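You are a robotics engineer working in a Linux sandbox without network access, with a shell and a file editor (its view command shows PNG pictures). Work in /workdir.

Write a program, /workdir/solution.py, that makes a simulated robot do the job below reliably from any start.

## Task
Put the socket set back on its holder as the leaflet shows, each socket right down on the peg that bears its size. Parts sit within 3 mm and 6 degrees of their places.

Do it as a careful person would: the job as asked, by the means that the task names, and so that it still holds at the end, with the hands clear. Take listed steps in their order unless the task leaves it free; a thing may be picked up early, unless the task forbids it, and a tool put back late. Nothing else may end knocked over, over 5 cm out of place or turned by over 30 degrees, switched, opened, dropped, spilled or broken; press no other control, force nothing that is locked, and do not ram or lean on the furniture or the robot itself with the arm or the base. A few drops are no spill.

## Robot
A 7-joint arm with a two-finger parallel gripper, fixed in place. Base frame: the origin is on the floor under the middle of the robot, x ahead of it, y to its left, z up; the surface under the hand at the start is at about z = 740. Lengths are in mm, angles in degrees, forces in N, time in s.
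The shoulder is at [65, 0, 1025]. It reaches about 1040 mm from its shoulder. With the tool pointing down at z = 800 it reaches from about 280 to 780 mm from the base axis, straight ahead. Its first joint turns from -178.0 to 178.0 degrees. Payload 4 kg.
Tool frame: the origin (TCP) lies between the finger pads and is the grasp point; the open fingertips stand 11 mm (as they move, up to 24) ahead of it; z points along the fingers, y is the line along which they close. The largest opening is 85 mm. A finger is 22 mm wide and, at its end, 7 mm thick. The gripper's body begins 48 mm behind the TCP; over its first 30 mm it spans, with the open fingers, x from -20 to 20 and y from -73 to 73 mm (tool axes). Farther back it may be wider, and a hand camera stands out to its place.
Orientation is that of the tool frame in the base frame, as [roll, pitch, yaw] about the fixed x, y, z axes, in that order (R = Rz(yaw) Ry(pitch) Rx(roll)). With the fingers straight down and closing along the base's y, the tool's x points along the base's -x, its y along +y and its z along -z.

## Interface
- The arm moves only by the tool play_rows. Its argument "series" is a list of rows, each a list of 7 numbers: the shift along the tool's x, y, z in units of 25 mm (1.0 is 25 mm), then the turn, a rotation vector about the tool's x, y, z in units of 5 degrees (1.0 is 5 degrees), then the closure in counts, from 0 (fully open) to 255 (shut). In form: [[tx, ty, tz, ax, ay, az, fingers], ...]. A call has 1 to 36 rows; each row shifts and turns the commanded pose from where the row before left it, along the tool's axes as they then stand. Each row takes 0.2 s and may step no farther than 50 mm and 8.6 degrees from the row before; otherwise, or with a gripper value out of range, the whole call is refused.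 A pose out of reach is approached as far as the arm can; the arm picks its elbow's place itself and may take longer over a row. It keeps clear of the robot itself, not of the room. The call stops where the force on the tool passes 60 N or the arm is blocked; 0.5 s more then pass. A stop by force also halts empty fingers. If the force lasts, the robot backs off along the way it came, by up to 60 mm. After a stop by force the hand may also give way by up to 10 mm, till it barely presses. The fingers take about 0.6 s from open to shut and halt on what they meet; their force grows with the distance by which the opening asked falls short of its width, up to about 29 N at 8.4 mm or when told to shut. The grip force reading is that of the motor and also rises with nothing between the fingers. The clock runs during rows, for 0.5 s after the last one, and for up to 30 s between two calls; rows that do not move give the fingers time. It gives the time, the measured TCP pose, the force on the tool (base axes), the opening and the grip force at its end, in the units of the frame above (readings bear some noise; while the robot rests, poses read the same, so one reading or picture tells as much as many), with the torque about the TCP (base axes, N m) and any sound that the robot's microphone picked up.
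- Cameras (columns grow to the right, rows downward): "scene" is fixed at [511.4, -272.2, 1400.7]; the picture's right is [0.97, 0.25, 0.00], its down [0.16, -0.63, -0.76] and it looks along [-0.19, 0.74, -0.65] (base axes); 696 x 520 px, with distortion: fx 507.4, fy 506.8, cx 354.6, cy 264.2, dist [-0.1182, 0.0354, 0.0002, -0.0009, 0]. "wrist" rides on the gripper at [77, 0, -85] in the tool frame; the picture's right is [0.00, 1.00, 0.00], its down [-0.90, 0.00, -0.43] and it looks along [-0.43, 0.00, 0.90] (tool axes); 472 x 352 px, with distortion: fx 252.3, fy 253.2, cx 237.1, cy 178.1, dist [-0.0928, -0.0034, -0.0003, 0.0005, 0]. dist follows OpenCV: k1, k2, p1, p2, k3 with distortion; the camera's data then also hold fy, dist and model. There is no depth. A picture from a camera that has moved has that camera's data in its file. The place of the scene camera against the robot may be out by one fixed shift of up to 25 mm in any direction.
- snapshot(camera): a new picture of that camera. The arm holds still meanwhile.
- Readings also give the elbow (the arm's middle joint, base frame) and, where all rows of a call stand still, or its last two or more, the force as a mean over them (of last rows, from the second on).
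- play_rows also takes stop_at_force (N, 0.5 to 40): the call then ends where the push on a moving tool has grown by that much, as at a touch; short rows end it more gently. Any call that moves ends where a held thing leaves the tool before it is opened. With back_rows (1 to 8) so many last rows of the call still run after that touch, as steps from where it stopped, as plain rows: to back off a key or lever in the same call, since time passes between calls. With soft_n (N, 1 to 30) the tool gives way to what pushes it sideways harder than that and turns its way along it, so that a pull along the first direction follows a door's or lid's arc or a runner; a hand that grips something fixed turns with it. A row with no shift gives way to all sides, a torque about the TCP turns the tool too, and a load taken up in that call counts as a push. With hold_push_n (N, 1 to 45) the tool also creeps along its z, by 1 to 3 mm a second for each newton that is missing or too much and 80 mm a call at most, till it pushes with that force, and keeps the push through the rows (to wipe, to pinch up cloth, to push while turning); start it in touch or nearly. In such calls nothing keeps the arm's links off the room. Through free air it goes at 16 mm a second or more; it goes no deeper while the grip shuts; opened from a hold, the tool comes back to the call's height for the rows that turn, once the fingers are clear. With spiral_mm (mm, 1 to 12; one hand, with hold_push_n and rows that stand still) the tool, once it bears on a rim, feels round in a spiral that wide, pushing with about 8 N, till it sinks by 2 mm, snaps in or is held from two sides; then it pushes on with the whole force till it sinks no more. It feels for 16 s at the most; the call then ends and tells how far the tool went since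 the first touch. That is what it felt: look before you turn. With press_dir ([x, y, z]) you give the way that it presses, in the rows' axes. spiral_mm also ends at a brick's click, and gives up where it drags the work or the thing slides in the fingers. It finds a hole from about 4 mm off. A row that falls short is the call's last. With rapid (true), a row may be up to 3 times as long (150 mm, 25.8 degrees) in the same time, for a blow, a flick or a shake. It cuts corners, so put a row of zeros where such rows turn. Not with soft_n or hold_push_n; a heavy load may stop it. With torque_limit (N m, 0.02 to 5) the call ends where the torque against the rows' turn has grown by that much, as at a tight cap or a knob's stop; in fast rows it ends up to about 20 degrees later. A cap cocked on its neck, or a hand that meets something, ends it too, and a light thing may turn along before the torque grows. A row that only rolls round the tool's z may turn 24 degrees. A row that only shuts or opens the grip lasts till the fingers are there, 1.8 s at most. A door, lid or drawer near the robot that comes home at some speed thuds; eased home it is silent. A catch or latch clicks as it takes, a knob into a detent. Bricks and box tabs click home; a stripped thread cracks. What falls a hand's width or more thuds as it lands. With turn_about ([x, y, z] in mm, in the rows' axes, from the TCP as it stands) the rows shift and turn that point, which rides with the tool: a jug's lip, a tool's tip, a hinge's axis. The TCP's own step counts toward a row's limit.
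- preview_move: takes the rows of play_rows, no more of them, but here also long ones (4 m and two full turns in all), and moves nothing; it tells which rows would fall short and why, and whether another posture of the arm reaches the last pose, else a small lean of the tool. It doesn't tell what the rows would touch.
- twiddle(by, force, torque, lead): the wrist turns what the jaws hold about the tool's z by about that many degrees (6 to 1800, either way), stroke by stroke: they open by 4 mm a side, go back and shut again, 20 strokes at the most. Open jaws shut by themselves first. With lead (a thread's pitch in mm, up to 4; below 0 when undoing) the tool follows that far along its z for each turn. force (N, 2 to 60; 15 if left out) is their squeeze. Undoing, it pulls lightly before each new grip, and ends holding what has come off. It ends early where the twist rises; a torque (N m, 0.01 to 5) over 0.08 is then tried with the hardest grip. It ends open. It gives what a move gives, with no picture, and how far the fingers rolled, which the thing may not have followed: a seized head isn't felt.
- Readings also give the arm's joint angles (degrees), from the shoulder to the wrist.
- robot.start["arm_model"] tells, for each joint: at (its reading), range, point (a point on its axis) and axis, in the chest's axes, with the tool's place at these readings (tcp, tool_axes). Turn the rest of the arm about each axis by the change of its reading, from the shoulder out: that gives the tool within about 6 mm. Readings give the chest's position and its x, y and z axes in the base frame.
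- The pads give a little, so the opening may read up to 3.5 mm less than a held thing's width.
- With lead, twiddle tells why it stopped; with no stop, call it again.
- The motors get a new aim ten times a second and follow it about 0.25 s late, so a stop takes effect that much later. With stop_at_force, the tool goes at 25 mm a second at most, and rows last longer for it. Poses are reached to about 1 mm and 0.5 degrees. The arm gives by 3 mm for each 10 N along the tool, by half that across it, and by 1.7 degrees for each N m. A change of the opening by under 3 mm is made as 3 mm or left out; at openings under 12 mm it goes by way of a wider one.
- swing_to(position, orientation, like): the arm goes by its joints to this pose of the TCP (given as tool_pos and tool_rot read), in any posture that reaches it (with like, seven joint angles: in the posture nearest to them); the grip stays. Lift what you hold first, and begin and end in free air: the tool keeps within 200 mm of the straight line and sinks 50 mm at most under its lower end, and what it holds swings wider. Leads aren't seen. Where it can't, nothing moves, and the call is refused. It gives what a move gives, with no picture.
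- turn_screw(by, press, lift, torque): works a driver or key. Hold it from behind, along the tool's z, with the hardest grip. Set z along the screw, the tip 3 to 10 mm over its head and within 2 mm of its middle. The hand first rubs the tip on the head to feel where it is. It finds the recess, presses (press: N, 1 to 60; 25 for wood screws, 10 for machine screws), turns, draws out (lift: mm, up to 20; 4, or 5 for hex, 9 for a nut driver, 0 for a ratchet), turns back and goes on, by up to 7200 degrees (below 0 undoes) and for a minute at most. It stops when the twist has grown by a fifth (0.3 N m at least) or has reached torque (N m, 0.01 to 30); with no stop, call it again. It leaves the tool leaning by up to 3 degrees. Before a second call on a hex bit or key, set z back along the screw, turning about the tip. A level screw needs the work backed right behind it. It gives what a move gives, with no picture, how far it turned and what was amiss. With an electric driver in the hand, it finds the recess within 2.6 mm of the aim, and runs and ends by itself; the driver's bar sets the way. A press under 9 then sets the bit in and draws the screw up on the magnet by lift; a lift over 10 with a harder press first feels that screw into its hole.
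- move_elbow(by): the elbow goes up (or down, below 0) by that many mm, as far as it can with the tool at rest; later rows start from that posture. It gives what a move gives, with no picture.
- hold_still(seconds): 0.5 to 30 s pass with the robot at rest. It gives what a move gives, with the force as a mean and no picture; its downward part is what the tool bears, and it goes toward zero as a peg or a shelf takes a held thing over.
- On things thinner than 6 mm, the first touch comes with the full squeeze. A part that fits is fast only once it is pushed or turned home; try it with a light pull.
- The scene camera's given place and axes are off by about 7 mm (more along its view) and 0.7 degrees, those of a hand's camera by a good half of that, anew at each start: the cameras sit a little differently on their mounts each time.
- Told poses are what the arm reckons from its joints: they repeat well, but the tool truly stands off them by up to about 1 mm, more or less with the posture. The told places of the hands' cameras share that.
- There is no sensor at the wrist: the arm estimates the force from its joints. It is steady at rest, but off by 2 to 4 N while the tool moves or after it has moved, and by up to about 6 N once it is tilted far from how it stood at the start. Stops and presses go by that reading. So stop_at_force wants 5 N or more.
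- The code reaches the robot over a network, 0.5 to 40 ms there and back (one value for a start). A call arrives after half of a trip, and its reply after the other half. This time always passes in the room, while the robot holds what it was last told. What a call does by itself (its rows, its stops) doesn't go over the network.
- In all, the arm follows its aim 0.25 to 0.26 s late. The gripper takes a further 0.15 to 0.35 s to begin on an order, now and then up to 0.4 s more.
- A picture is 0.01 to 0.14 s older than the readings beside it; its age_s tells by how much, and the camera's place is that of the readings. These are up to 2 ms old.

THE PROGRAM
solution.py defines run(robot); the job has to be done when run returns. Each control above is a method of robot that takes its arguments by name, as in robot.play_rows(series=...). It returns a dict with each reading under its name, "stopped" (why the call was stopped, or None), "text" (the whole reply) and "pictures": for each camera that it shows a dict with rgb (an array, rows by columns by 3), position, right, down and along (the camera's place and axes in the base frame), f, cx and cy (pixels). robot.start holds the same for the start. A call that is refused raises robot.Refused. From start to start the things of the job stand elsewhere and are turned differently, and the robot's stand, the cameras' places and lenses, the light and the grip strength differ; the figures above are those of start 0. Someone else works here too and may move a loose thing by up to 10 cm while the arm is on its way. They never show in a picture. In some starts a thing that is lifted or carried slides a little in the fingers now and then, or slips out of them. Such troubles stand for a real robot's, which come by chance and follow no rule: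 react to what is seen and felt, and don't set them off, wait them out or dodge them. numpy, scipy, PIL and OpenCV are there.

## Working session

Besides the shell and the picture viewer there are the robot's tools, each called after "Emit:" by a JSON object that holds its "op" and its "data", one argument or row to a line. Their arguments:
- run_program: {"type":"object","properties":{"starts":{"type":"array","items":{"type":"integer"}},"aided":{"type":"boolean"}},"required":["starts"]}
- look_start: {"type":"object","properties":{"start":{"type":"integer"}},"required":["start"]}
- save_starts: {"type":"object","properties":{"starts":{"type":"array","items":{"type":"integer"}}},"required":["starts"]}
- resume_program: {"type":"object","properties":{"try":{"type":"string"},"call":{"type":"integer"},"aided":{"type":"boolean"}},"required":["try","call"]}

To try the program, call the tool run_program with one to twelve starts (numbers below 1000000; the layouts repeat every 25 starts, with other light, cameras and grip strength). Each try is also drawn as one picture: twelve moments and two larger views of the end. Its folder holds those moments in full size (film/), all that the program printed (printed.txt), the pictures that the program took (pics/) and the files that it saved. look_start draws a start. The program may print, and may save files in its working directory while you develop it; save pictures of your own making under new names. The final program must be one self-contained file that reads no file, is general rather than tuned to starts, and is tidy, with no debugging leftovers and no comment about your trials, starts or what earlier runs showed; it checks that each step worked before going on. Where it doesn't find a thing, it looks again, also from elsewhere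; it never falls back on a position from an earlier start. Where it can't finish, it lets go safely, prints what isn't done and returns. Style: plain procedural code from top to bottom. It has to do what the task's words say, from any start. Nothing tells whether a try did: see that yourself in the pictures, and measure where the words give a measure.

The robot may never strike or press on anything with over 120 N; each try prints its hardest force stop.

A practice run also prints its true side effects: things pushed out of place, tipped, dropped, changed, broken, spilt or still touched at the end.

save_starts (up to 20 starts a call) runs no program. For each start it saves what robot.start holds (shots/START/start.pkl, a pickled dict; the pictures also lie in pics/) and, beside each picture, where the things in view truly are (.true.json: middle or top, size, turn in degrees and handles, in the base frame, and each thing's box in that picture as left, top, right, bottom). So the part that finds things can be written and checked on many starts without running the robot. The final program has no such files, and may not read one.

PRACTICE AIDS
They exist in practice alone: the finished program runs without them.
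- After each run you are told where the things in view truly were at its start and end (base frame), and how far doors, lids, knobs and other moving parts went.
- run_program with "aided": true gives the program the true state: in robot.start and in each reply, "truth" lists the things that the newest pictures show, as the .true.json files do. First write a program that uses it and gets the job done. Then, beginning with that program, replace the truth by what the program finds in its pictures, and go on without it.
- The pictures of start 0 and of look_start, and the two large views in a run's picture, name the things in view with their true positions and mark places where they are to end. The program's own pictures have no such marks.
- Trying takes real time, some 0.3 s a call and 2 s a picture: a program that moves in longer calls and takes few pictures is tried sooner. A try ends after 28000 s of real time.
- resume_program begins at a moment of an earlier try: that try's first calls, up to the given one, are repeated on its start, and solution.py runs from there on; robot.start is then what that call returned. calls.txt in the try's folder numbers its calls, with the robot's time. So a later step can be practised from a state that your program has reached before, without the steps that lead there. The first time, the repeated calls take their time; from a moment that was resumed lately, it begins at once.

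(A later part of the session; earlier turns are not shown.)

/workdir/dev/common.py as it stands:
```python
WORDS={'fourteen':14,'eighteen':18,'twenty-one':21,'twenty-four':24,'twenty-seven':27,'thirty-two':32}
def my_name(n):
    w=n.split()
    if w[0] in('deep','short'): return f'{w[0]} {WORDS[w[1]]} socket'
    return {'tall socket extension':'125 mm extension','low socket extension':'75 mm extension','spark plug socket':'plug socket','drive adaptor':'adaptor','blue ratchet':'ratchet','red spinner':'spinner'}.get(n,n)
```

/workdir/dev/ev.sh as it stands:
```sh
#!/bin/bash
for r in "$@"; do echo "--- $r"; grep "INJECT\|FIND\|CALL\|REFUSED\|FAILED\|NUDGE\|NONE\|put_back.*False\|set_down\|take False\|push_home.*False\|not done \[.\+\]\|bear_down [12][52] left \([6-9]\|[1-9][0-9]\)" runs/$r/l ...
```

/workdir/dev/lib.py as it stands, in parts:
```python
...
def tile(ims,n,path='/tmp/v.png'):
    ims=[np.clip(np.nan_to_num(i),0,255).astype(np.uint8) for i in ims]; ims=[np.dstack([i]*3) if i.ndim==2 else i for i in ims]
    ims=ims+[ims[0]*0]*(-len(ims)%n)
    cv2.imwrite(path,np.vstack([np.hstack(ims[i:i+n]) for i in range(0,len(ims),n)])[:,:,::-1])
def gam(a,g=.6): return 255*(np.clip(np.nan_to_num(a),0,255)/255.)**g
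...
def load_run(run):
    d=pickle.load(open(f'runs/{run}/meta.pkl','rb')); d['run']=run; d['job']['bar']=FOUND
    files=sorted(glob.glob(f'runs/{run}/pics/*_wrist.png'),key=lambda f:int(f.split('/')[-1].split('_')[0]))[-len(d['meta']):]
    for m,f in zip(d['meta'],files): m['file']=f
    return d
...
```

Emit:
{"op": "run_program", "data": {
  "starts": [25,27,28,29,34,35,36,38,46,47,48],
  "aided": true
}}

```text
start 25: the program ran to its end; ended at 4705 s after 3303 calls; force stops 0; side effects: none; picture: runs/033_start25/film.png
truly, at the start (base frame, mm): deep fourteen socket middle [645.0, 275.0, 773.0], turned -45.0 degrees; short fourteen socket middle [543.0, 344.0, 759.0], turned 42.0 degrees; deep eighteen socket middle [99.0, 502.0, 773.0], turned -107.0 degrees; short eighteen socket middle [549.0, 237.0, 759.0], turned 78.0 degrees; deep twenty-one socket middle [602.0, 441.0, 773.0], turned -127.0 degrees; short twenty-one socket middle [428.0, 215.0, 759.0], turned -10.0 degrees; deep twenty-four socket middle [66.0, 555.0, 773.0], turned 64.0 degrees; short twenty-four socket middle [247.0, 645.0, 759.0], turned 38.0 degrees; deep twenty-seven socket middle [187.0, 610.0, 773.0], turned 78.0 degrees; short twenty-seven socket middle [579.0, 123.0, 759.0], turned -61.0 degrees; deep thirty-two socket middle [466.0, 81.0, 773.0], turned 135.0 degrees; short thirty-two socket middle [18.0, 504.0, 759.0], turned 126.0 degrees; tall socket extension middle [144.0, 572.0, 803.0], turned -67.0 degrees; low socket extension middle [358.0, 170.0, 778.0], turned 16.0 degrees; spark plug socket middle [93.0, 700.0, 772.0], turned -151.0 degrees; drive adaptor middle [330.0, 698.0, 760.0], turned 13.0 degrees
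truly, at the end (base frame, mm): deep fourteen socket middle [362.0, 543.0, 785.0], turned 137.0 degrees; short fourteen socket middle [315.0, 497.0, 771.0], turned 46.0 degrees; deep eighteen socket middle [388.0, 517.0, 785.0], turned -45.0 degrees; short eighteen socket middle [341.0, 471.0, 771.0], turned 45.0 degrees; deep twenty-one socket middle [417.0, 489.0, 785.0], turned 136.0 degrees; short twenty-one socket middle [370.0, 442.0, 771.0], turned 136.0 degrees; deep twenty-four socket middle [448.0, 457.0, 785.0], turned -44.0 degrees; short twenty-four socket middle [402.0, 410.0, 771.0], turned 137.0 degrees; deep twenty-seven socket middle [482.0, 423.0, 785.0], turned -45.0 degrees; short twenty-seven socket middle [436.0, 376.0, 771.0], turned -134.0 degrees; deep thirty-two socket middle [520.0, 385.0, 785.0], turned -45.0 degrees; short thirty-two socket middle [473.0, 338.0, 771.0], turned 135.0 degrees; tall socket extension middle [311.0, 594.0, 815.0], turned -45.0 degrees; low socket extension middle [337.0, 568.0, 790.0], turned 44.0 degrees; spark plug socket middle [264.0, 548.0, 784.0], turned -133.0 degrees; drive adaptor middle [290.0, 521.0, 772.0], turned -45.0 degrees
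The socket set is back on its holder.

start 27: the program ran to its end; ended at 3548 s after 2430 calls; force stops 0; side effects: none; picture: runs/033_start27/film.png
truly, at the start (base frame, mm): deep fourteen socket middle [607.0, 351.0, 773.0], turned 137.0 degrees; short fourteen socket middle [698.0, 443.0, 759.0], turned -125.0 degrees; deep eighteen socket middle [44.0, 550.0, 773.0], turned 157.0 degrees; short eighteen socket middle [456.0, 317.0, 759.0], turned 118.0 degrees; deep twenty-one socket middle [576.0, 408.0, 773.0], turned -180.0 degrees; short twenty-one socket middle [488.0, 263.0, 759.0], turned -16.0 degrees; deep twenty-four socket middle [61.0, 694.0, 773.0], turned -134.0 degrees; short twenty-four socket middle [298.0, 801.0, 759.0], turned 111.0 degrees; deep twenty-seven socket middle [161.0, 642.0, 773.0], turned -42.0 degrees; short twenty-seven socket middle [412.0, 211.0, 759.0], turned -12.0 degrees; deep thirty-two socket middle [463.0, 146.0, 773.0], turned -86.0 degrees; short thirty-two socket middle [-24.0, 627.0, 759.0], turned -19.0 degrees; tall socket extension middle [113.0, 514.0, 803.0], turned -85.0 degrees; low socket extension middle [224.0, 240.0, 778.0], turned 165.0 degrees; spark plug socket middle [283.0, 678.0, 772.0], turned 59.0 degrees; drive adaptor middle [-22.0, 538.0, 760.0], turned 47.0 degrees
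truly, at the end (base frame, mm): deep fourteen socket middle [327.0, 579.0, 785.0], turned -46.0 degrees; short fourteen socket middle [280.0, 532.0, 771.0], turned 135.0 degrees; deep eighteen socket middle [353.0, 553.0, 785.0], turned -136.0 degrees; short eighteen socket middle [306.0, 506.0, 771.0], turned 135.0 degrees; deep twenty-one socket middle [382.0, 524.0, 785.0], turned -45.0 degrees; short twenty-one socket middle [335.0, 477.0, 771.0], turned -46.0 degrees; deep twenty-four socket middle [413.0, 492.0, 785.0], turned 137.0 degrees; short twenty-four socket middle [300.0, 883.0, 759.0], turned 112.0 degrees; deep twenty-seven socket middle [447.0, 458.0, 785.0], turned 135.0 degrees; short twenty-seven socket middle [401.0, 412.0, 771.0], turned 45.0 degrees; deep thirty-two socket middle [485.0, 420.0, 785.0], turned -44.0 degrees; short thirty-two socket middle [438.0, 374.0, 771.0], turned -45.0 degrees; tall socket extension middle [276.0, 629.0, 815.0], turned -46.0 degrees; low socket extension middle [302.0, 603.0, 790.0], turned -134.0 degrees; spark plug socket middle [229.0, 583.0, 784.0], turned -47.0 degrees; drive adaptor middle [255.0, 557.0, 772.0], turned -133.0 degrees
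Not done: short 24 socket

start 28: the program ran to its end; ended at 4145 s after 2542 calls; force stops 0; side effects: none; picture: runs/033_start28/film.png
truly, at the start (base frame, mm): deep fourteen socket middle [641.0, -240.0, 773.0], turned 9.0 degrees; short fourteen socket middle [541.0, -243.0, 759.0], turned 37.0 degrees; deep eighteen socket middle [473.0, 268.0, 773.0], turned 71.0 degrees; short eighteen socket middle [541.0, -170.0, 759.0], turned 47.0 degrees; deep twenty-one socket middle [609.0, -171.0, 773.0], turned 159.0 degrees; short twenty-one socket middle [442.0, -153.0, 759.0], turned -110.0 degrees; deep twenty-four socket middle [385.0, 388.0, 773.0], turned -51.0 degrees; short twenty-four socket middle [651.0, 227.0, 759.0], turned -32.0 degrees; deep twenty-seven socket middle [581.0, 281.0, 773.0], turned -87.0 degrees; short twenty-seven socket middle [455.0, -236.0, 759.0], turned 147.0 degrees; deep thirty-two socket middle [329.0, -296.0, 773.0], turned 0.0 degrees; short thirty-two socket middle [312.0, 436.0, 759.0], turned 129.0 degrees; tall socket extension middle [319.0, 160.0, 803.0], turned -98.0 degrees; low socket extension middle [340.0, -136.0, 778.0], turned 31.0 degrees; spark plug socket middle [545.0, 364.0, 772.0], turned 102.0 degrees; drive adaptor middle [663.0, 123.0, 760.0], turned 7.0 degrees
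truly, at the end (base frame, mm): deep fourteen socket middle [590.0, 128.0, 785.0], turned 91.0 degrees; short fourteen socket middle [524.0, 128.0, 771.0], turned 90.0 degrees; deep eighteen socket middle [590.0, 92.0, 785.0], turned -89.0 degrees; short eighteen socket middle [524.0, 92.0, 771.0], turned 179.0 degrees; deep twenty-one socket middle [590.0, 51.0, 785.0], turned 93.0 degrees; short twenty-one socket middle [524.0, 51.0, 771.0], turned -90.0 degrees; deep twenty-four socket middle [590.0, 7.0, 785.0], turned -89.0 degrees; short twenty-four socket middle [524.0, 6.0, 771.0], turned -177.0 degrees; deep twenty-seven socket middle [590.0, -42.0, 785.0], turned 90.0 degrees; short twenty-seven socket middle [524.0, -42.0, 771.0], turned -88.0 degrees; deep thirty-two socket middle [590.0, -96.0, 785.0], turned -89.0 degrees; short thirty-two socket middle [524.0, -96.0, 771.0], turned 89.0 degrees; tall socket extension middle [590.0, 200.0, 815.0], turned -89.0 degrees; low socket extension middle [590.0, 163.0, 790.0], turned -1.0 degrees; spark plug socket middle [524.0, 200.0, 784.0], turned 92.0 degrees; drive adaptor middle [524.0, 163.0, 772.0], turned -91.0 degrees
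The socket set is back on its holder.

start 29: the program ran to its end; ended at 3336 s after 2259 calls; force stops 0; side effects: none; picture: runs/033_start29/film.png
truly, at the start (base frame, mm): deep fourteen socket middle [554.0, 198.0, 773.0], turned -170.0 degrees; short fourteen socket middle [750.0, 325.0, 759.0], turned 87.0 degrees; deep eighteen socket middle [184.0, 385.0, 773.0], turned -44.0 degrees; short eighteen socket middle [674.0, 320.0, 759.0], turned -88.0 degrees; deep twenty-one socket middle [624.0, 441.0, 773.0], turned -33.0 degrees; short twenty-one socket middle [439.0, 230.0, 759.0], turned -84.0 degrees; deep twenty-four socket middle [122.0, 589.0, 773.0], turned -41.0 degrees; short twenty-four socket middle [323.0, 667.0, 759.0], turned -156.0 degrees; deep twenty-seven socket middle [290.0, 584.0, 773.0], turned -104.0 degrees; short twenty-seven socket middle [599.0, 274.0, 759.0], turned -141.0 degrees; deep thirty-two socket middle [514.0, 75.0, 773.0], turned -115.0 degrees; short thirty-two socket middle [155.0, 491.0, 759.0], turned -102.0 degrees; tall socket extension middle [223.0, 513.0, 803.0], turned -86.0 degrees; low socket extension middle [468.0, 168.0, 778.0], turned 44.0 degrees; spark plug socket middle [246.0, 676.0, 772.0], turned 33.0 degrees; drive adaptor middle [425.0, 616.0, 760.0], turned 57.0 degrees
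truly, at the end (base frame, mm): deep fourteen socket middle [433.0, 543.0, 785.0], turned -46.0 degrees; short fourteen socket middle [386.0, 497.0, 771.0], turned 45.0 degrees; deep eighteen socket middle [459.0, 517.0, 785.0], turned 46.0 degrees; short eighteen socket middle [412.0, 471.0, 771.0], turned 44.0 degrees; deep twenty-one socket middle [487.0, 489.0, 785.0], turned -43.0 degrees; short twenty-one socket middle [441.0, 442.0, 771.0], turned -134.0 degrees; deep twenty-four socket middle [519.0, 457.0, 785.0], turned 135.0 degrees; short twenty-four socket middle [472.0, 410.0, 771.0], turned -135.0 degrees; deep twenty-seven socket middle [553.0, 423.0, 785.0], turned 137.0 degrees; short twenty-seven socket middle [507.0, 376.0, 771.0], turned -133.0 degrees; deep thirty-two socket middle [591.0, 385.0, 785.0], turned 136.0 degrees; short thirty-two socket middle [545.0, 338.0, 771.0], turned 134.0 degrees; tall socket extension middle [382.0, 594.0, 815.0], turned -43.0 degrees; low socket extension middle [408.0, 568.0, 790.0], turned 133.0 degrees; spark plug socket middle [335.0, 548.0, 784.0], turned 46.0 degrees; drive adaptor middle [361.0, 522.0, 772.0], turned -46.0 degrees
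The socket set is back on its holder.

start 34: the program ran to its end; ended at 2688 s after 1822 calls; force stops 0; side effects: none; picture: runs/033_start34/film.png
truly, at the start (base frame, mm): deep fourteen socket middle [371.0, 294.0, 773.0], turned 88.0 degrees; short fourteen socket middle [623.0, 429.0, 759.0], turned -149.0 degrees; deep eighteen socket middle [19.0, 524.0, 773.0], turned 44.0 degrees; short eighteen socket middle [518.0, 417.0, 759.0], turned -12.0 degrees; deep twenty-one socket middle [489.0, 485.0, 773.0], turned -128.0 degrees; short twenty-one socket middle [437.0, 241.0, 759.0], turned -125.0 degrees; deep twenty-four socket middle [25.0, 721.0, 773.0], turned -174.0 degrees; short twenty-four socket middle [283.0, 728.0, 759.0], turned 71.0 degrees; deep twenty-seven socket middle [204.0, 714.0, 773.0], turned -109.0 degrees; short twenty-seven socket middle [515.0, 222.0, 759.0], turned -120.0 degrees; deep thirty-two socket middle [391.0, 160.0, 773.0], turned -74.0 degrees; short thirty-two socket middle [-62.0, 608.0, 759.0], turned -92.0 degrees; tall socket extension middle [98.0, 593.0, 803.0], turned -69.0 degrees; low socket extension middle [402.0, 85.0, 778.0], turned 120.0 degrees; spark plug socket middle [68.0, 660.0, 772.0], turned -158.0 degrees; drive adaptor middle [357.0, 660.0, 760.0], turned 59.0 degrees
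truly, at the end (base frame, mm): deep fourteen socket middle [291.0, 614.0, 785.0], turned 134.0 degrees; short fourteen socket middle [245.0, 567.0, 771.0], turned -45.0 degrees; deep eighteen socket middle [317.0, 588.0, 785.0], turned 135.0 degrees; short eighteen socket middle [271.0, 541.0, 771.0], turned 134.0 degrees; deep twenty-one socket middle [346.0, 559.0, 785.0], turned -45.0 degrees; short twenty-one socket middle [299.0, 512.0, 771.0], turned -134.0 degrees; deep twenty-four socket middle [378.0, 528.0, 785.0], turned -134.0 degrees; short twenty-four socket middle [331.0, 481.0, 771.0], turned -45.0 degrees; deep twenty-seven socket middle [412.0, 494.0, 785.0], turned 137.0 degrees; short twenty-seven socket middle [365.0, 447.0, 771.0], turned -133.0 degrees; deep thirty-two socket middle [450.0, 456.0, 785.0], turned -42.0 degrees; short thirty-two socket middle [403.0, 409.0, 771.0], turned -135.0 degrees; tall socket extension middle [240.0, 665.0, 815.0], turned -47.0 degrees; low socket extension middle [267.0, 638.0, 790.0], turned 137.0 degrees; spark plug socket middle [194.0, 618.0, 784.0], turned -133.0 degrees; drive adaptor middle [220.0, 591.0, 772.0], turned -44.0 degrees
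The socket set is back on its holder.

start 35: the program ran to its end; ended at 2940 s after 2065 calls; force stops 0; side effects: none; picture: runs/033_start35/film.png
truly, at the start (base frame, mm): deep fourteen socket middle [643.0, 254.0, 773.0], turned 171.0 degrees; short fourteen socket middle [710.0, 383.0, 759.0], turned 177.0 degrees; deep eighteen socket middle [217.0, 571.0, 773.0], turned 14.0 degrees; short eighteen socket middle [652.0, 351.0, 759.0], turned -50.0 degrees; deep twenty-one socket middle [619.0, 466.0, 773.0], turned -83.0 degrees; short twenty-one socket middle [437.0, 211.0, 759.0], turned 156.0 degrees; deep twenty-four socket middle [216.0, 676.0, 773.0], turned 31.0 degrees; short twenty-four socket middle [400.0, 687.0, 759.0], turned 115.0 degrees; deep twenty-seven socket middle [296.0, 627.0, 773.0], turned -39.0 degrees; short twenty-seven socket middle [692.0, 209.0, 759.0], turned 27.0 degrees; deep thirty-two socket middle [497.0, 110.0, 773.0], turned -16.0 degrees; short thirty-two socket middle [73.0, 534.0, 759.0], turned -29.0 degrees; tall socket extension middle [178.0, 510.0, 803.0], turned -59.0 degrees; low socket extension middle [418.0, 145.0, 778.0], turned 3.0 degrees; spark plug socket middle [323.0, 717.0, 772.0], turned -48.0 degrees; drive adaptor middle [60.0, 633.0, 760.0], turned -172.0 degrees
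truly, at the end (base frame, mm): deep fourteen socket middle [433.0, 543.0, 785.0], turned -45.0 degrees; short fourteen socket middle [386.0, 497.0, 771.0], turned 134.0 degrees; deep eighteen socket middle [459.0, 517.0, 785.0], turned -42.0 degrees; short eighteen socket middle [412.0, 471.0, 771.0], turned -43.0 degrees; deep twenty-one socket middle [487.0, 489.0, 785.0], turned -133.0 degrees; short twenty-one socket middle [441.0, 442.0, 771.0], turned 43.0 degrees; deep twenty-four socket middle [519.0, 457.0, 785.0], turned -45.0 degrees; short twenty-four socket middle [472.0, 410.0, 771.0], turned 136.0 degrees; deep twenty-seven socket middle [553.0, 423.0, 785.0], turned 137.0 degrees; short twenty-seven socket middle [507.0, 376.0, 771.0], turned 136.0 degrees; deep thirty-two socket middle [591.0, 385.0, 785.0], turned -44.0 degrees; short thirty-two socket middle [544.0, 338.0, 771.0], turned -46.0 degrees; tall socket extension middle [382.0, 594.0, 815.0], turned -46.0 degrees; low socket extension middle [408.0, 568.0, 790.0], turned 46.0 degrees; spark plug socket middle [336.0, 547.0, 784.0], turned -133.0 degrees; drive adaptor middle [362.0, 521.0, 772.0], turned 46.0 degrees
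The socket set is back on its holder.

start 36: the program ran to its end; ended at 2921 s after 1994 calls; force stops 0; side effects: none; picture: runs/033_start36/film.png
truly, at the start (base frame, mm): deep fourteen socket middle [633.0, 186.0, 773.0], turned -68.0 degrees; short fourteen socket middle [731.0, 315.0, 759.0], turned -55.0 degrees; deep eighteen socket middle [54.0, 565.0, 773.0], turned 155.0 degrees; short eighteen socket middle [515.0, 238.0, 759.0], turned -34.0 degrees; deep twenty-one socket middle [586.0, 231.0, 773.0], turned -122.0 degrees; short twenty-one socket middle [412.0, 225.0, 759.0], turned 95.0 degrees; deep twenty-four socket middle [125.0, 757.0, 773.0], turned -135.0 degrees; short twenty-four socket middle [300.0, 749.0, 759.0], turned -64.0 degrees; deep twenty-seven socket middle [213.0, 617.0, 773.0], turned -83.0 degrees; short twenty-seven socket middle [556.0, 122.0, 759.0], turned 168.0 degrees; deep thirty-two socket middle [466.0, 116.0, 773.0], turned -41.0 degrees; short thirty-two socket middle [15.0, 614.0, 759.0], turned 21.0 degrees; tall socket extension middle [276.0, 649.0, 803.0], turned -86.0 degrees; low socket extension middle [491.0, 192.0, 778.0], turned 115.0 degrees; spark plug socket middle [160.0, 661.0, 772.0], turned 85.0 degrees; drive adaptor middle [384.0, 665.0, 760.0], turned 53.0 degrees
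truly, at the end (base frame, mm): deep fourteen socket middle [397.0, 578.0, 785.0], turned 48.0 degrees; short fourteen socket middle [351.0, 532.0, 771.0], turned 47.0 degrees; deep eighteen socket middle [424.0, 553.0, 785.0], turned -136.0 degrees; short eighteen socket middle [377.0, 506.0, 771.0], turned -136.0 degrees; deep twenty-one socket middle [452.0, 524.0, 785.0], turned 137.0 degrees; short twenty-one socket middle [405.0, 477.0, 771.0], turned 136.0 degrees; deep twenty-four socket middle [484.0, 492.0, 785.0], turned 136.0 degrees; short twenty-four socket middle [437.0, 446.0, 771.0], turned -133.0 degrees; deep twenty-seven socket middle [518.0, 458.0, 785.0], turned 135.0 degrees; short twenty-seven socket middle [471.0, 412.0, 771.0], turned -45.0 degrees; deep thirty-two socket middle [556.0, 420.0, 785.0], turned 135.0 degrees; short thirty-two socket middle [509.0, 374.0, 771.0], turned -133.0 degrees; tall socket extension middle [346.0, 629.0, 815.0], turned -46.0 degrees; low socket extension middle [373.0, 603.0, 790.0], turned 134.0 degrees; spark plug socket middle [300.0, 583.0, 784.0], turned -45.0 degrees; drive adaptor middle [327.0, 556.0, 772.0], turned -45.0 degrees
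The socket set is back on its holder.

start 38: the program ran to its end; ended at 4155 s after 2741 calls; force stops 0; side effects: none; picture: runs/033_start38/film.png
truly, at the start (base frame, mm): deep fourteen socket middle [409.0, -258.0, 773.0], turned -145.0 degrees; short fourteen socket middle [585.0, -256.0, 759.0], turned -81.0 degrees; deep eighteen socket middle [316.0, 308.0, 773.0], turned -119.0 degrees; short eighteen socket middle [405.0, -116.0, 759.0], turned -119.0 degrees; deep twenty-one socket middle [743.0, -137.0, 773.0], turned 180.0 degrees; short twenty-one socket middle [460.0, -97.0, 759.0], turned -158.0 degrees; deep twenty-four socket middle [485.0, 440.0, 773.0], turned -166.0 degrees; short twenty-four socket middle [593.0, 318.0, 759.0], turned 118.0 degrees; deep twenty-seven socket middle [516.0, 327.0, 773.0], turned -127.0 degrees; short twenty-seven socket middle [327.0, -111.0, 759.0], turned 38.0 degrees; deep thirty-two socket middle [376.0, -199.0, 773.0], turned -4.0 degrees; short thirty-two socket middle [360.0, 386.0, 759.0], turned -64.0 degrees; tall socket extension middle [293.0, 209.0, 803.0], turned -129.0 degrees; low socket extension middle [536.0, -224.0, 778.0], turned -93.0 degrees; spark plug socket middle [450.0, 340.0, 772.0], turned 149.0 degrees; drive adaptor middle [421.0, 499.0, 760.0], turned -20.0 degrees
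truly, at the end (base frame, mm): deep fourteen socket middle [590.0, 178.0, 785.0], turned -90.0 degrees; short fourteen socket middle [524.0, 178.0, 771.0], turned 88.0 degrees; short eighteen socket middle [524.0, 141.0, 771.0], turned 0.0 degrees; short twenty-one socket middle [524.0, 101.0, 771.0], turned 0.0 degrees; short twenty-four socket middle [524.0, 56.0, 771.0], turned 92.0 degrees; short twenty-seven socket middle [524.0, 8.0, 771.0], turned -90.0 degrees; short thirty-two socket middle [524.0, -46.0, 771.0], turned -90.0 degrees; tall socket extension middle [590.0, 250.0, 815.0], turned -90.0 degrees; low socket extension middle [590.0, 213.0, 790.0], turned -92.0 degrees; spark plug socket middle [524.0, 250.0, 784.0], turned 90.0 degrees; drive adaptor middle [524.0, 213.0, 772.0], turned -180.0 degrees; blue ratchet middle [384.0, 370.0, 753.0], turned -134.0 degrees; red spinner middle [419.0, 159.0, 765.0], turned -90.0 degrees; duster middle [412.0, 678.0, 757.0], its own corners [[299.0, 771.0, 752.0], [304.0, 570.0, 745.0], [465.0, 568.0, 745.0], [502.0, 792.0, 745.0]], 34% lying open; caddy middle [450.0, 680.0, 753.0], turned -90.0 degrees; polish tin middle [575.0, 858.0, 763.0], turned -90.0 degrees
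The socket set is back on its holder.

start 46: the program ran to its end; ended at 2838 s after 2012 calls; force stops 0; side effects: none; picture: runs/033_start46/film.png
truly, at the start (base frame, mm): deep fourteen socket middle [655.0, 387.0, 773.0], turned 125.0 degrees; short fourteen socket middle [677.0, 431.0, 759.0], turned -138.0 degrees; deep eighteen socket middle [50.0, 567.0, 773.0], turned 4.0 degrees; short eighteen socket middle [585.0, 411.0, 759.0], turned 66.0 degrees; deep twenty-one socket middle [658.0, 489.0, 773.0], turned 163.0 degrees; short twenty-one socket middle [398.0, 262.0, 759.0], turned -30.0 degrees; deep twenty-four socket middle [155.0, 717.0, 773.0], turned -44.0 degrees; short twenty-four socket middle [284.0, 725.0, 759.0], turned 149.0 degrees; deep twenty-seven socket middle [233.0, 655.0, 773.0], turned 93.0 degrees; short twenty-seven socket middle [497.0, 278.0, 759.0], turned 138.0 degrees; deep thirty-two socket middle [463.0, 148.0, 773.0], turned -160.0 degrees; short thirty-two socket middle [-17.0, 598.0, 759.0], turned -173.0 degrees; tall socket extension middle [138.0, 639.0, 803.0], turned -69.0 degrees; low socket extension middle [337.0, 255.0, 778.0], turned 50.0 degrees; spark plug socket middle [65.0, 694.0, 772.0], turned 166.0 degrees; drive adaptor middle [272.0, 866.0, 760.0], turned -98.0 degrees
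truly, at the end (base frame, mm): deep fourteen socket middle [362.0, 614.0, 785.0], turned -132.0 degrees; short fourteen socket middle [315.0, 567.0, 771.0], turned -46.0 degrees; deep eighteen socket middle [388.0, 588.0, 785.0], turned 45.0 degrees; short eighteen socket middle [341.0, 541.0, 771.0], turned 45.0 degrees; deep twenty-one socket middle [417.0, 559.0, 785.0], turned -136.0 degrees; short twenty-one socket middle [370.0, 513.0, 771.0], turned -43.0 degrees; deep twenty-four socket middle [448.0, 528.0, 785.0], turned -45.0 degrees; short twenty-four socket middle [402.0, 481.0, 771.0], turned -133.0 degrees; deep twenty-seven socket middle [482.0, 494.0, 785.0], turned 48.0 degrees; short twenty-seven socket middle [436.0, 447.0, 771.0], turned -134.0 degrees; deep thirty-two socket middle [520.0, 456.0, 785.0], turned 135.0 degrees; short thirty-two socket middle [474.0, 409.0, 771.0], turned -135.0 degrees; tall socket extension middle [311.0, 665.0, 815.0], turned -47.0 degrees; low socket extension middle [337.0, 638.0, 790.0], turned 138.0 degrees; spark plug socket middle [265.0, 618.0, 784.0], turned 137.0 degrees; drive adaptor middle [291.0, 592.0, 772.0], turned -46.0 degrees
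The socket set is back on its holder.

start 47: the program ran to its end; ended at 3449 s after 2231 calls; force stops 0; side effects: none; picture: runs/033_start47/film.png
truly, at the start (base frame, mm): deep fourteen socket middle [625.0, -94.0, 773.0], turned -73.0 degrees; short fourteen socket middle [721.0, -179.0, 759.0], turned 9.0 degrees; deep eighteen socket middle [274.0, 307.0, 773.0], turned -89.0 degrees; short eighteen socket middle [509.0, -110.0, 759.0], turned 128.0 degrees; deep twenty-one socket middle [645.0, 3.0, 773.0], turned -19.0 degrees; short twenty-one socket middle [372.0, -106.0, 759.0], turned 53.0 degrees; deep twenty-four socket middle [424.0, 377.0, 773.0], turned 91.0 degrees; short twenty-four socket middle [657.0, 209.0, 759.0], turned 157.0 degrees; deep twenty-seven socket middle [542.0, 321.0, 773.0], turned -29.0 degrees; short twenty-seven socket middle [479.0, -243.0, 759.0], turned -137.0 degrees; deep thirty-two socket middle [383.0, -174.0, 773.0], turned -83.0 degrees; short thirty-two socket middle [339.0, 407.0, 759.0], turned -152.0 degrees; tall socket extension middle [521.0, 378.0, 803.0], turned -109.0 degrees; low socket extension middle [304.0, -63.0, 778.0], turned -108.0 degrees; spark plug socket middle [546.0, 460.0, 772.0], turned -72.0 degrees; drive adaptor middle [613.0, 326.0, 760.0], turned -132.0 degrees
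truly, at the end (base frame, mm): deep fourteen socket middle [590.0, 178.0, 785.0], turned 90.0 degrees; short fourteen socket middle [524.0, 178.0, 771.0], turned 89.0 degrees; deep eighteen socket middle [590.0, 141.0, 785.0], turned -89.0 degrees; short eighteen socket middle [524.0, 141.0, 771.0], turned -89.0 degrees; deep twenty-one socket middle [590.0, 101.0, 785.0], turned 92.0 degrees; short twenty-one socket middle [524.0, 101.0, 771.0], turned 90.0 degrees; deep twenty-four socket middle [590.0, 56.0, 785.0], turned -88.0 degrees; short twenty-four socket middle [524.0, 56.0, 771.0], turned 91.0 degrees; deep twenty-seven socket middle [590.0, 8.0, 785.0], turned -90.0 degrees; short twenty-seven socket middle [524.0, 8.0, 771.0], turned -90.0 degrees; deep thirty-two socket middle [590.0, -46.0, 785.0], turned 91.0 degrees; short thirty-two socket middle [524.0, -46.0, 771.0], turned 91.0 degrees; tall socket extension middle [590.0, 250.0, 815.0], turned -90.0 degrees; low socket extension middle [590.0, 213.0, 790.0], turned -90.0 degrees; spark plug socket middle [524.0, 250.0, 784.0], turned -88.0 degrees; drive adaptor middle [524.0, 213.0, 772.0], turned 91.0 degrees
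The socket set is back on its holder.

start 48: the program ran to its end; ended at 3252 s after 2100 calls; force stops 0; side effects: none; picture: runs/033_start48/film.png
truly, at the start (base frame, mm): deep fourteen socket middle [437.0, -110.0, 773.0], turned -22.0 degrees; short fourteen socket middle [579.0, -46.0, 759.0], turned -39.0 degrees; deep eighteen socket middle [320.0, 438.0, 773.0], turned -117.0 degrees; short eighteen socket middle [473.0, -18.0, 759.0], turned -91.0 degrees; deep twenty-one socket middle [560.0, 7.0, 773.0], turned -95.0 degrees; short twenty-one socket middle [405.0, -29.0, 759.0], turned -66.0 degrees; deep twenty-four socket middle [467.0, 598.0, 773.0], turned -176.0 degrees; short twenty-four socket middle [499.0, 475.0, 759.0], turned 70.0 degrees; deep twenty-seven socket middle [602.0, 411.0, 773.0], turned -12.0 degrees; short twenty-seven socket middle [331.0, -76.0, 759.0], turned 19.0 degrees; deep thirty-two socket middle [316.0, -191.0, 773.0], turned 162.0 degrees; short thirty-two socket middle [351.0, 573.0, 759.0], turned -52.0 degrees; tall socket extension middle [519.0, 420.0, 803.0], turned -129.0 degrees; low socket extension middle [528.0, -97.0, 778.0], turned 97.0 degrees; spark plug socket middle [503.0, 539.0, 772.0], turned -165.0 degrees; drive adaptor middle [449.0, 412.0, 760.0], turned -149.0 degrees
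truly, at the end (base frame, mm): deep fourteen socket middle [590.0, 278.0, 785.0], turned 90.0 degrees; short fourteen socket middle [524.0, 278.0, 771.0], turned 90.0 degrees; deep eighteen socket middle [590.0, 241.0, 785.0], turned -89.0 degrees; short eighteen socket middle [524.0, 241.0, 771.0], turned -88.0 degrees; deep twenty-one socket middle [590.0, 201.0, 785.0], turned 1.0 degrees; short twenty-one socket middle [524.0, 201.0, 771.0], turned 2.0 degrees; deep twenty-four socket middle [590.0, 156.0, 785.0], turned -178.0 degrees; short twenty-four socket middle [524.0, 156.0, 771.0], turned 91.0 degrees; deep twenty-seven socket middle [590.0, 108.0, 785.0], turned 0.0 degrees; short twenty-seven socket middle [524.0, 108.0, 771.0], turned -178.0 degrees; deep thirty-two socket middle [590.0, 54.0, 785.0], turned 92.0 degrees; short thirty-two socket middle [524.0, 54.0, 771.0], turned 0.0 degrees; tall socket extension middle [590.0, 350.0, 815.0], turned -91.0 degrees; low socket extension middle [590.0, 313.0, 790.0], turned 92.0 degrees; spark plug socket middle [524.0, 350.0, 784.0], turned -180.0 degrees; drive adaptor middle [524.0, 313.0, 772.0], turned 90.0 degrees
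The socket set is back on its holder.
```

```bash
cd /workdir; dev/ev.sh 033_start27 | head -70; grep -c "ALL ROUNDS" runs/033*/log.txt; grep -H "put_back.*False" runs/033*/log.txt
```

```text
--- 033_start27
[788|1045] measure short 24 2 views NONE
[847|1130]   FIND short 24 [301,884,759] axis 0/90 true ([300,883,759],112,0)
[852|1144] measure short 24 2 views NONE
[863|1154]   REFUSED 
[910|1225]   FIND short 24 [301,883,759] axis 0/90 true ([300,883,759],112,0)
[915|1240] measure short 24 2 views NONE
[974|1322]   FIND short 24 [301,884,759] axis 0/90 true ([300,883,759],112,0)
[980|1337] measure short 24 2 views NONE
[1039|1424]   FIND short 24 [301,883,759] axis 0/90 true ([300,883,759],112,0)
[1044|1439] measure short 24 2 views NONE
[1055|1449]   REFUSED 
[1102|1519]   FIND short 24 [301,884,759] axis 0/90 true ([300,883,759],112,0)
[1107|1534] measure short 24 2 views NONE
[1166|1617]   FIND short 24 [301,883,759] axis 0/90 true ([300,883,759],112,0)
[1166|1617] put_back short 24 False
[1300|1806] INJECT ratchet at uv [128,-132] z 813
[1363|1906]   FIND ratchet [284,442,768] axis -47/-2 true None
[1363|1906] carry CARRY FAILED uv [509,-340]
[1379|1928] turn_up NUDGE TURN False q [64,12,1,117,-0,26,0]
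[1393|1963] set_down lie q [44,48,24,80,-21,57,16]
[1420|2010] turn_up NUDGE TURN True q [62,73,35,40,11,84,73]
[1496|2132] INJECT spinner at uv [96,-272] z 797
[1517|2172]   REFUSED 
[1564|2241]   FIND spinner [142,354,753] axis 140/0 true None
[1564|2241] carry CARRY FAILED uv [541,-359]
[1625|2332] check_holder not done ['short 24']
[1631|2341] measure short 24 2 views NONE
[1690|2426]   FIND short 24 [301,884,759] axis 0/90 true ([300,883,759],112,0)
[1696|2442] measure short 24 2 views NONE
[1755|2528]   FIND short 24 [301,883,759] axis 0/90 true ([300,883,759],112,0)
[1760|2542] measure short 24 2 views NONE
[1771|2552]   REFUSED 
[1818|2622]   FIND short 24 [301,884,759] axis 0/90 true ([300,883,759],112,0)
[1823|2637] measure short 24 2 views NONE
[1882|2720]   FIND short 24 [301,883,759] axis 0/90 true ([300,883,759],112,0)
[1888|2738] measure short 24 2 views NONE
[1947|2825]   FIND short 24 [301,883,759] axis 0/90 true ([300,883,759],112,0)
[1952|2838] measure short 24 2 views NONE
[1963|2848]   REFUSED 
[2010|2919]   FIND short 24 [301,884,759] axis 0/90 true ([300,883,759],112,0)
[2010|2919] put_back short 24 False
[2024|2940] check_holder not done ['short 24']
[2030|2949] measure short 24 2 views NONE
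[2089|3032]   FIND short 24 [301,883,759] axis 0/90 true ([300,883,759],112,0)
[2095|3048] measure short 24 2 views NONE
[2154|3133]   FIND short 24 [301,883,759] axis 0/90 true ([300,883,759],112,0)
[2159|3147] measure short 24 2 views NONE
[2170|3157]   REFUSED 
[2217|3228]   FIND short 24 [301,884,759] axis 0/90 true ([300,883,759],112,0)
[2222|3242] measure short 24 2 views NONE
[2281|3328]   FIND short 24 [301,884,759] axis 0/90 true ([300,883,759],112,0)
[2287|3344] measure short 24 2 views NONE
[2346|3433]   FIND short 24 [301,884,759] axis 0/90 true ([300,883,759],112,0)
[2351|3447] measure short 24 2 views NONE
[2362|3457]   REFUSED 
[2409|3528]   FIND short 24 [301,883,759] axis 0/90 true ([300,883,759],112,0)
[2409|3528] put_back short 24 False
[2423|3548] check_holder not done ['short 24']
runs/033_start25/log.txt:1
runs/033_start27/log.txt:0
runs/033_start28/log.txt:1
runs/033_start29/log.txt:1
runs/033_start34/log.txt:0
runs/033_start35/log.txt:1
runs/033_start36/log.txt:1
runs/033_start38/log.txt:0
runs/033_start46/log.txt:1
runs/033_start47/log.txt:1
runs/033_start48/log.txt:1
runs/033_start25/log.txt:[1305|1844] put_back ratchet False
runs/033_start25/log.txt:[2287|3109] put_back spinner False
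runs/033_start27/log.txt:[1166|1617] put_back short 24 socket False
runs/033_start27/log.txt:[2010|2919] put_back short 24 socket False
runs/033_start27/log.txt:[2409|3528] put_back short 24 socket False
runs/033_start28/log.txt:[1125|1616] put_back ratchet False
runs/033_start34/log.txt:[1819|2688] put_back ratchet False
runs/033_start38/log.txt:[1764|2526] put_back ratchet False
runs/033_start38/log.txt:[2741|4155] put_back ratchet False
```

```bash
cd /workdir && dev/ev.sh 033_start38 | tail -60
```

```text
[1871|2734] carry CARRY FAILED uv [498,-313]
[1945|2860] check_holder not done ['ratchet']
[2005|2945]   CALL  4  4: TOUCH [-0.5,-2.3,-3.4] at [467,368,776] open 13.6 []
[2010|2952] set_down lie q [58,46,27,85,-23,52,-12]
[2118|3115] set_down lie q [51,49,20,77,-18,59,-15]
[2135|3140] turn_up NUDGE TURN False q [43,18,0,111,0,26,0]
[2149|3162] set_down lie q [43,42,-9,91,9,47,-7]
[2171|3194]   CALL  5  5: TOUCH [0.9,0.5,-0.9] at [491,447,778] open 26.9 []
[2172|3198] take False opening 26.9 q [35,56,1,57,-25,74,-66]
[2172|3198] turn_up NUDGE TURN True q [35,56,1,57,-25,74,-66]
[2237|3292] CALL ROUND 0 ratchet
[2268|3348] set_down lie q [54,47,21,83,-18,54,-15]
[2292|3392] INJECT ratchet at uv [46,-193] z 823
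[2363|3517]   FIND ratchet [367,236,753] axis -122/0 true None
[2363|3517] carry CARRY FAILED uv [436,-287]
[2382|3552] turn_up NUDGE TURN False q [50,4,-7,130,36,34,-77]
[2395|3578] set_down lie q [50,41,2,91,-2,50,2]
[2417|3609]   CALL  5  5: TOUCH [-1.5,-1.3,-1.1] at [435,465,786] open 26.9 []
[2418|3612] take False opening 26.9 q [55,50,-4,66,16,66,74]
[2418|3612] turn_up NUDGE TURN True q [55,50,-4,66,16,66,74]
[2439|3641]   CALL  5  5: TOUCH [-1.5,-1.6,2.4] at [435,465,787] open 24.8 []
[2440|3644] take False opening 26.9 q [56,50,-3,66,15,67,74]
[2440|3644] turn_up NUDGE TURN True q [56,50,-3,66,15,67,74]
[2461|3674]   CALL  5  5: TOUCH [-0.4,-1.5,-1.9] at [439,466,790] open 26.5 []
[2462|3677] take False opening 26.5 q [56,50,-3,65,15,68,75]
[2462|3677] turn_up NUDGE TURN True q [56,50,-3,65,15,68,75]
[2483|3706]   CALL  5  5: TOUCH [-1.1,-0.6,5.2] at [439,466,790] open 18.4 []
[2484|3709] take False opening 26.9 q [56,53,-2,67,15,63,74]
[2484|3709] turn_up NUDGE TURN True q [56,53,-2,67,15,63,74]
[2506|3740]   CALL  5  5: TOUCH [-1.8,-1.8,0] at [440,466,782] open 26.9 []
[2507|3744] take False opening 26.9 q [63,54,2,62,22,72,-114]
[2507|3744] turn_up NUDGE TURN True q [63,54,2,62,22,72,-114]
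[2532|3786]   CALL  5  5: TOUCH [-1.3,-2.5,-0.7] at [441,465,783] open 26.9 []
[2533|3790] take False opening 26.5 q [63,54,3,62,22,72,-114]
[2533|3790] turn_up NUDGE TURN True q [63,54,3,62,22,72,-114]
[2558|3832]   CALL  5  5: TOUCH [-0.4,-1,-1.1] at [440,466,782] open 26.5 []
[2559|3836] take False opening 26.5 q [63,54,2,62,23,72,-114]
[2559|3836] turn_up NUDGE TURN True q [63,54,2,62,23,72,-114]
[2584|3877]   CALL  5  5: TOUCH [-0.7,-2.8,-0.6] at [442,464,783] open 26.5 []
[2585|3881] take False opening 26.5 q [63,54,3,61,22,73,-114]
[2585|3881] turn_up NUDGE TURN True q [63,54,3,61,22,73,-114]
[2610|3924]   CALL  5  5: TOUCH [-0.5,-2.3,-0.1] at [442,465,782] open 26.9 []
[2611|3927] take False opening 26.9 q [63,54,2,62,22,72,-114]
[2611|3927] turn_up NUDGE TURN True q [63,54,2,62,22,72,-114]
[2636|3970]   CALL  5  5: TOUCH [-0.2,-1.3,-1.4] at [442,465,782] open 26.9 []
[2637|3973] take False opening 26.9 q [63,54,2,62,22,72,-114]
[2637|3973] turn_up NUDGE TURN True q [63,54,2,62,22,72,-114]
[2662|4015]   CALL  5  5: TOUCH [-0.5,-2.7,-0.5] at [443,464,783] open 26.9 []
[2663|4019] take False opening 26.9 q [63,54,2,61,22,73,-114]
[2663|4019] turn_up NUDGE TURN True q [63,54,2,61,22,73,-114]
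[2688|4061]   CALL  5  5: TOUCH [-3,-1.2,-0.7] at [443,464,782] open 26.5 []
[2689|4064] take False opening 26.5 q [63,54,3,62,22,73,-114]
[2689|4064] turn_up NUDGE TURN True q [63,54,3,62,22,73,-114]
[2714|4106]   CALL  5  5: TOUCH [-2.1,-1.8,-1.6] at [443,464,783] open 26.5 []
[2715|4110] take False opening 26.5 q [63,54,2,62,22,73,-114]
[2715|4110] turn_up NUDGE TURN True q [63,54,2,62,22,73,-114]
[2740|4151]   CALL  5  5: TOUCH [-0.6,-0.7,-0.7] at [444,463,783] open 27.2 []
[2741|4155] take False opening 27.2 q [62,54,1,61,23,73,-115]
[2741|4155] turn_up NUDGE TURN True q [62,54,1,61,23,73,-115]
[2741|4155] put_back ratchet False
```

```bash
cd /workdir && for r in 25 28 34; do dev/ev.sh 033_start$r | awk 'NR==1||/ratchet|spinner/{p=(NR>1)||p; if(NR==1)print} p' | head -48; done
```

```text
--- 033_start25
[963|1296] INJECT ratchet at uv [105,-148] z 840
[978|1321]   REFUSED 
[1023|1391]   FIND ratchet NONE true None
[1023|1391] carry CARRY FAILED uv [461,-312]
[1024|1393]   REFUSED 
[1069|1463]   FIND ratchet NONE true None
[1118|1547]   FIND ratchet NONE true None
[1164|1618]   FIND ratchet NONE true None
[1165|1621]   REFUSED 
[1210|1693]   FIND ratchet NONE true None
[1259|1773]   FIND ratchet NONE true None
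[1260|1776]   REFUSED 
[1305|1844]   FIND ratchet NONE true None
[1305|1844] put_back ratchet False
[1330|1895] INJECT spinner at uv [130,-196] z 814
[1346|1924]   REFUSED 
[1391|1994]   FIND ratchet NONE true None
[1391|1994]   FIND spinner [227,373,757] axis -144/-4 true None
[1391|1994] carry CARRY FAILED uv [529,-361]
[1450|2070] set_down lie q [80,47,-14,84,13,54,-10]
[1496|2134] set_down lie q [86,40,-3,95,2,40,-2]
[1541|2198] set_down lie q [86,39,-2,98,3,38,-2]
[1590|2265] set_down lie q [86,38,-2,101,2,37,-2]
[1663|2346] set_down lie q [87,65,-1,46,1,97,-0]
[1711|2411] set_down lie q [87,41,-1,94,2,40,-2]
[1784|2492] set_down lie q [87,62,-1,52,1,94,-0]
[1834|2558] set_down lie q [86,39,-2,98,2,38,-1]
[1908|2645] set_down lie q [88,34,0,120,-2,-2,2]
[1955|2710] set_down lie q [87,54,-2,68,1,78,-1]
[2006|2778] set_down lie q [86,37,-2,101,2,37,-2]
[2084|2870] set_down lie q [86,33,-1,123,-1,-4,2]
[2164|2962] set_down lie q [87,32,-1,126,-1,-6,1]
[2238|3043] set_down lie q [87,65,-1,46,1,97,-0]
[2287|3109] set_down lie q [87,40,-1,95,2,40,-1]
[2287|3109] put_back spinner False
[2300|3121] check_holder not done ['ratchet','spinner']
[2347|3194]   FIND ratchet [289,403,765] axis -11/0 true None
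[2365|3224] turn_up NUDGE TURN False q [59,8,-1,123,0,24,-0]
[2379|3256] set_down lie q [17,51,-19,74,18,60,18]
[2401|3288]   CALL  5  5: TOUCH [2.2,0.6,2.4] at [495,185,778] open 26.7 []
[2402|3292] take False opening 26.7 q [37,32,0,111,40,35,-102]
[2402|3292] turn_up NUDGE TURN True q [37,32,0,111,40,35,-102]
[2427|3332]   CALL  5  5: TOUCH [1.2,-1.1,0.5] at [495,184,776] open 26.7 []
[2428|3336] take False opening 26.7 q [37,32,0,111,41,35,-103]
[2428|3336] turn_up NUDGE TURN True q [37,32,0,111,41,35,-103]
[2542|3501] CALL ROUND 0 ratchet
[2573|3558] set_down lie q [93,51,20,74,-18,59,-17]
--- 033_start28
[1026|1423] INJECT ratchet at uv [151,-186] z 815
[1098|1555]   FIND ratchet [338,35,753] axis -85/0 true None
[1098|1555] carry CARRY FAILED uv [522,-360]
[1125|1616] turn_up NUDGE TURN False q [46,5,-1,134,38,54,-125]
[1125|1616] plan_grasp lie NONE
[1125|1616] plan_nudge NUDGE ratchet NONE
[1125|1616] put_back ratchet False
[1148|1697] plan_grasp home NONE
[1148|1697] plan_grasp lie NONE
[1148|1697] plan_nudge NUDGE spinner stroke [-15.9,-1.3,0] yaw,tilt [109,5]
[1189|1775]   CALL  16 None [-0.7,0.3,-1] at [308,51,811] open 35.4 ['heard: thud']
[1190|1780] INJECT spinner at uv [151,-283] z 811
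[1270|1933]   FIND spinner [267,28,753] axis 19/0 true None
[1270|1933] carry CARRY FAILED uv [428,-282]
[1410|2198]   FIND ratchet [362,53,753] axis -97/0 true None
[1426|2221] check_holder not done ['ratchet']
[1485|2326] turn_up NUDGE TURN False q [26,5,-0,125,32,37,-70]
[1500|2373] set_down lie q [52,39,14,98,-12,47,10]
[1524|2409]   CALL  5  5: TOUCH [-1.4,-1,3.1] at [454,413,782] open 23.5 []
[1525|2412] take False opening 27.2 q [58,52,-1,73,27,64,60]
[1525|2412] turn_up NUDGE TURN True q [58,52,-1,73,27,64,60]
[1546|2444]   CALL  5  5: TOUCH [-3.3,-0.8,2.4] at [457,411,782] open 23.1 []
[1547|2448] take False opening 26.5 q [56,50,-3,71,27,69,62]
[1547|2448] turn_up NUDGE TURN True q [56,50,-3,71,27,69,62]
[1568|2479]   CALL  5  5: TOUCH [-3.4,-0.2,0.6] at [459,409,782] open 26.5 []
[1569|2483] take False opening 26.5 q [56,50,-2,70,26,69,62]
[1569|2483] turn_up NUDGE TURN True q [56,50,-2,70,26,69,62]
[1590|2514]   CALL  5  5: TOUCH [-3.7,-1.1,5] at [459,410,785] open 20.1 []
[1591|2517] take False opening 26.9 q [57,53,-2,72,27,65,60]
[1591|2517] turn_up NUDGE TURN True q [57,53,-2,72,27,65,60]
[1612|2548]   CALL  5  5: TOUCH [-3.6,-0.4,6] at [463,409,784] open 20.4 []
[1613|2552] take False opening 27.2 q [56,50,-3,70,26,69,61]
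[1613|2552] turn_up NUDGE TURN True q [56,50,-3,70,26,69,61]
[1635|2584]   CALL  5  5: TOUCH [-1.9,-1,-0.1] at [468,408,783] open 27.2 []
[1636|2588] take False opening 27.2 q [56,51,-2,68,25,71,62]
[1636|2588] turn_up NUDGE TURN True q [56,51,-2,68,25,71,62]
[1657|2619]   CALL  5  5: TOUCH [-2.6,-1.3,-0.1] at [468,407,782] open 26.9 []
[1658|2623] take False opening 26.5 q [56,51,-1,68,25,70,61]
[1658|2623] turn_up NUDGE TURN True q [56,51,-1,68,25,70,61]
[1679|2654]   CALL  5  5: TOUCH [-1.2,-0.9,-0.8] at [470,406,782] open 26.5 []
[1680|2658] take False opening 26.5 q [56,51,-2,68,26,71,61]
[1680|2658] turn_up NUDGE TURN True q [56,51,-2,68,26,71,61]
[1701|2689]   CALL  5  5: TOUCH [-1.7,-1.4,1.6] at [470,407,781] open 26.9 []
[1702|2693] take False opening 26.5 q [56,51,-1,68,25,71,61]
[1702|2693] turn_up NUDGE TURN True q [56,51,-1,68,25,71,61]
[1718|2718] turn_up NUDGE TURN False q [41,10,-2,123,1,22,-1]
[1731|2739] set_down lie q [41,53,7,66,-6,61,-26]
--- 033_start34
[970|1290] INJECT ratchet at uv [177,-185] z 811
[998|1332]   REFUSED 
[1038|1404]   FIND ratchet [216,350,753] axis -44/0 true None
[1038|1404] carry CARRY FAILED uv [508,-330]
[1055|1432] turn_up NUDGE TURN False q [41,4,-6,130,-34,33,75]
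[1068|1458] set_down lie q [50,45,24,88,-22,52,17]
[1094|1503] turn_up NUDGE TURN True q [2,87,-34,31,-28,96,117]
[1171|1626] INJECT spinner at uv [108,-263] z 807
[1234|1728]   FIND spinner [128,393,753] axis 175/0 true None
[1234|1728] carry CARRY FAILED uv [496,-325]
[1298|1825] CALL ROUND 0 ratchet
[1329|1880] set_down lie q [51,40,22,98,-20,46,17]
[1353|1917] INJECT ratchet at uv [323,-215] z 814
[1381|1962]   REFUSED 
[1415|2012]   FIND ratchet [252,137,753] axis 54/0 true None
[1415|2012] carry CARRY FAILED uv [427,-297]
[1446|2087] turn_up NUDGE TURN False q [-9,4,6,139,-40,58,138]
[1455|2103] take False opening 22.7 q [38,22,-0,136,6,32,12]
[1481|2160] turn_up NUDGE TURN False q [-11,4,4,140,-40,58,138]
[1490|2177] take False opening 22.7 q [40,28,-1,130,8,42,8]
[1515|2230] turn_up NUDGE TURN False q [-12,4,3,140,-40,57,139]
[1531|2260] set_down lie q [39,59,4,53,-4,68,2]
[1555|2296] take False opening 24.8 q [37,52,-0,68,0,60,-0]
[1579|2332] take False opening 24.8 q [37,51,-0,71,0,58,-0]
[1603|2367] take False opening 24.8 q [38,49,0,74,-0,56,-0]
[1627|2402] take False opening 24.8 q [37,47,-0,79,0,54,-1]
[1651|2438] take False opening 24.8 q [37,52,0,68,0,60,-0]
[1675|2473] take False opening 24.8 q [38,51,1,71,-1,58,1]
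[1699|2507] take False opening 22.7 q [38,40,0,104,1,8,-2]
[1723|2543] take False opening 24.8 q [37,49,-0,75,0,56,-1]
[1747|2578] take False opening 22.7 q [38,39,0,107,1,6,-1]
[1771|2614] take False opening 22.7 q [38,38,0,109,1,5,-1]
[1795|2650] take False opening 22.7 q [38,41,0,102,0,9,-1]
[1819|2688] take False opening 24.8 q [38,52,0,67,-0,60,0]
[1819|2688] put_back ratchet False
```

```bash
cd /workdir && cat > /tmp/r.py <<'E'
exec(open('dev/lib.py').read())
ims=[]
for run,call in (('033_start25',1455),('033_start25',2362),('033_start28',1122),('033_start28',1540),('033_start34',1442),('033_start34',1548),('033_start38',2432)):
    d=load_run(run)
    ms=[m for m in d['meta'] if m['call']<=call][-5:-1] if call!=1455 else [m for m in d['meta'] if m['call']<=1420][-5:-1]
    for m in ms: ims.append(cv2.resize(gam(cv2.imread(m['file'])[:,:,::-1],.8),None,fx=.75,fy=.75,interpolation=cv2.INTER_AREA))
tile(ims,4)
E
python /tmp/r.py
```

```text
(no output)
```

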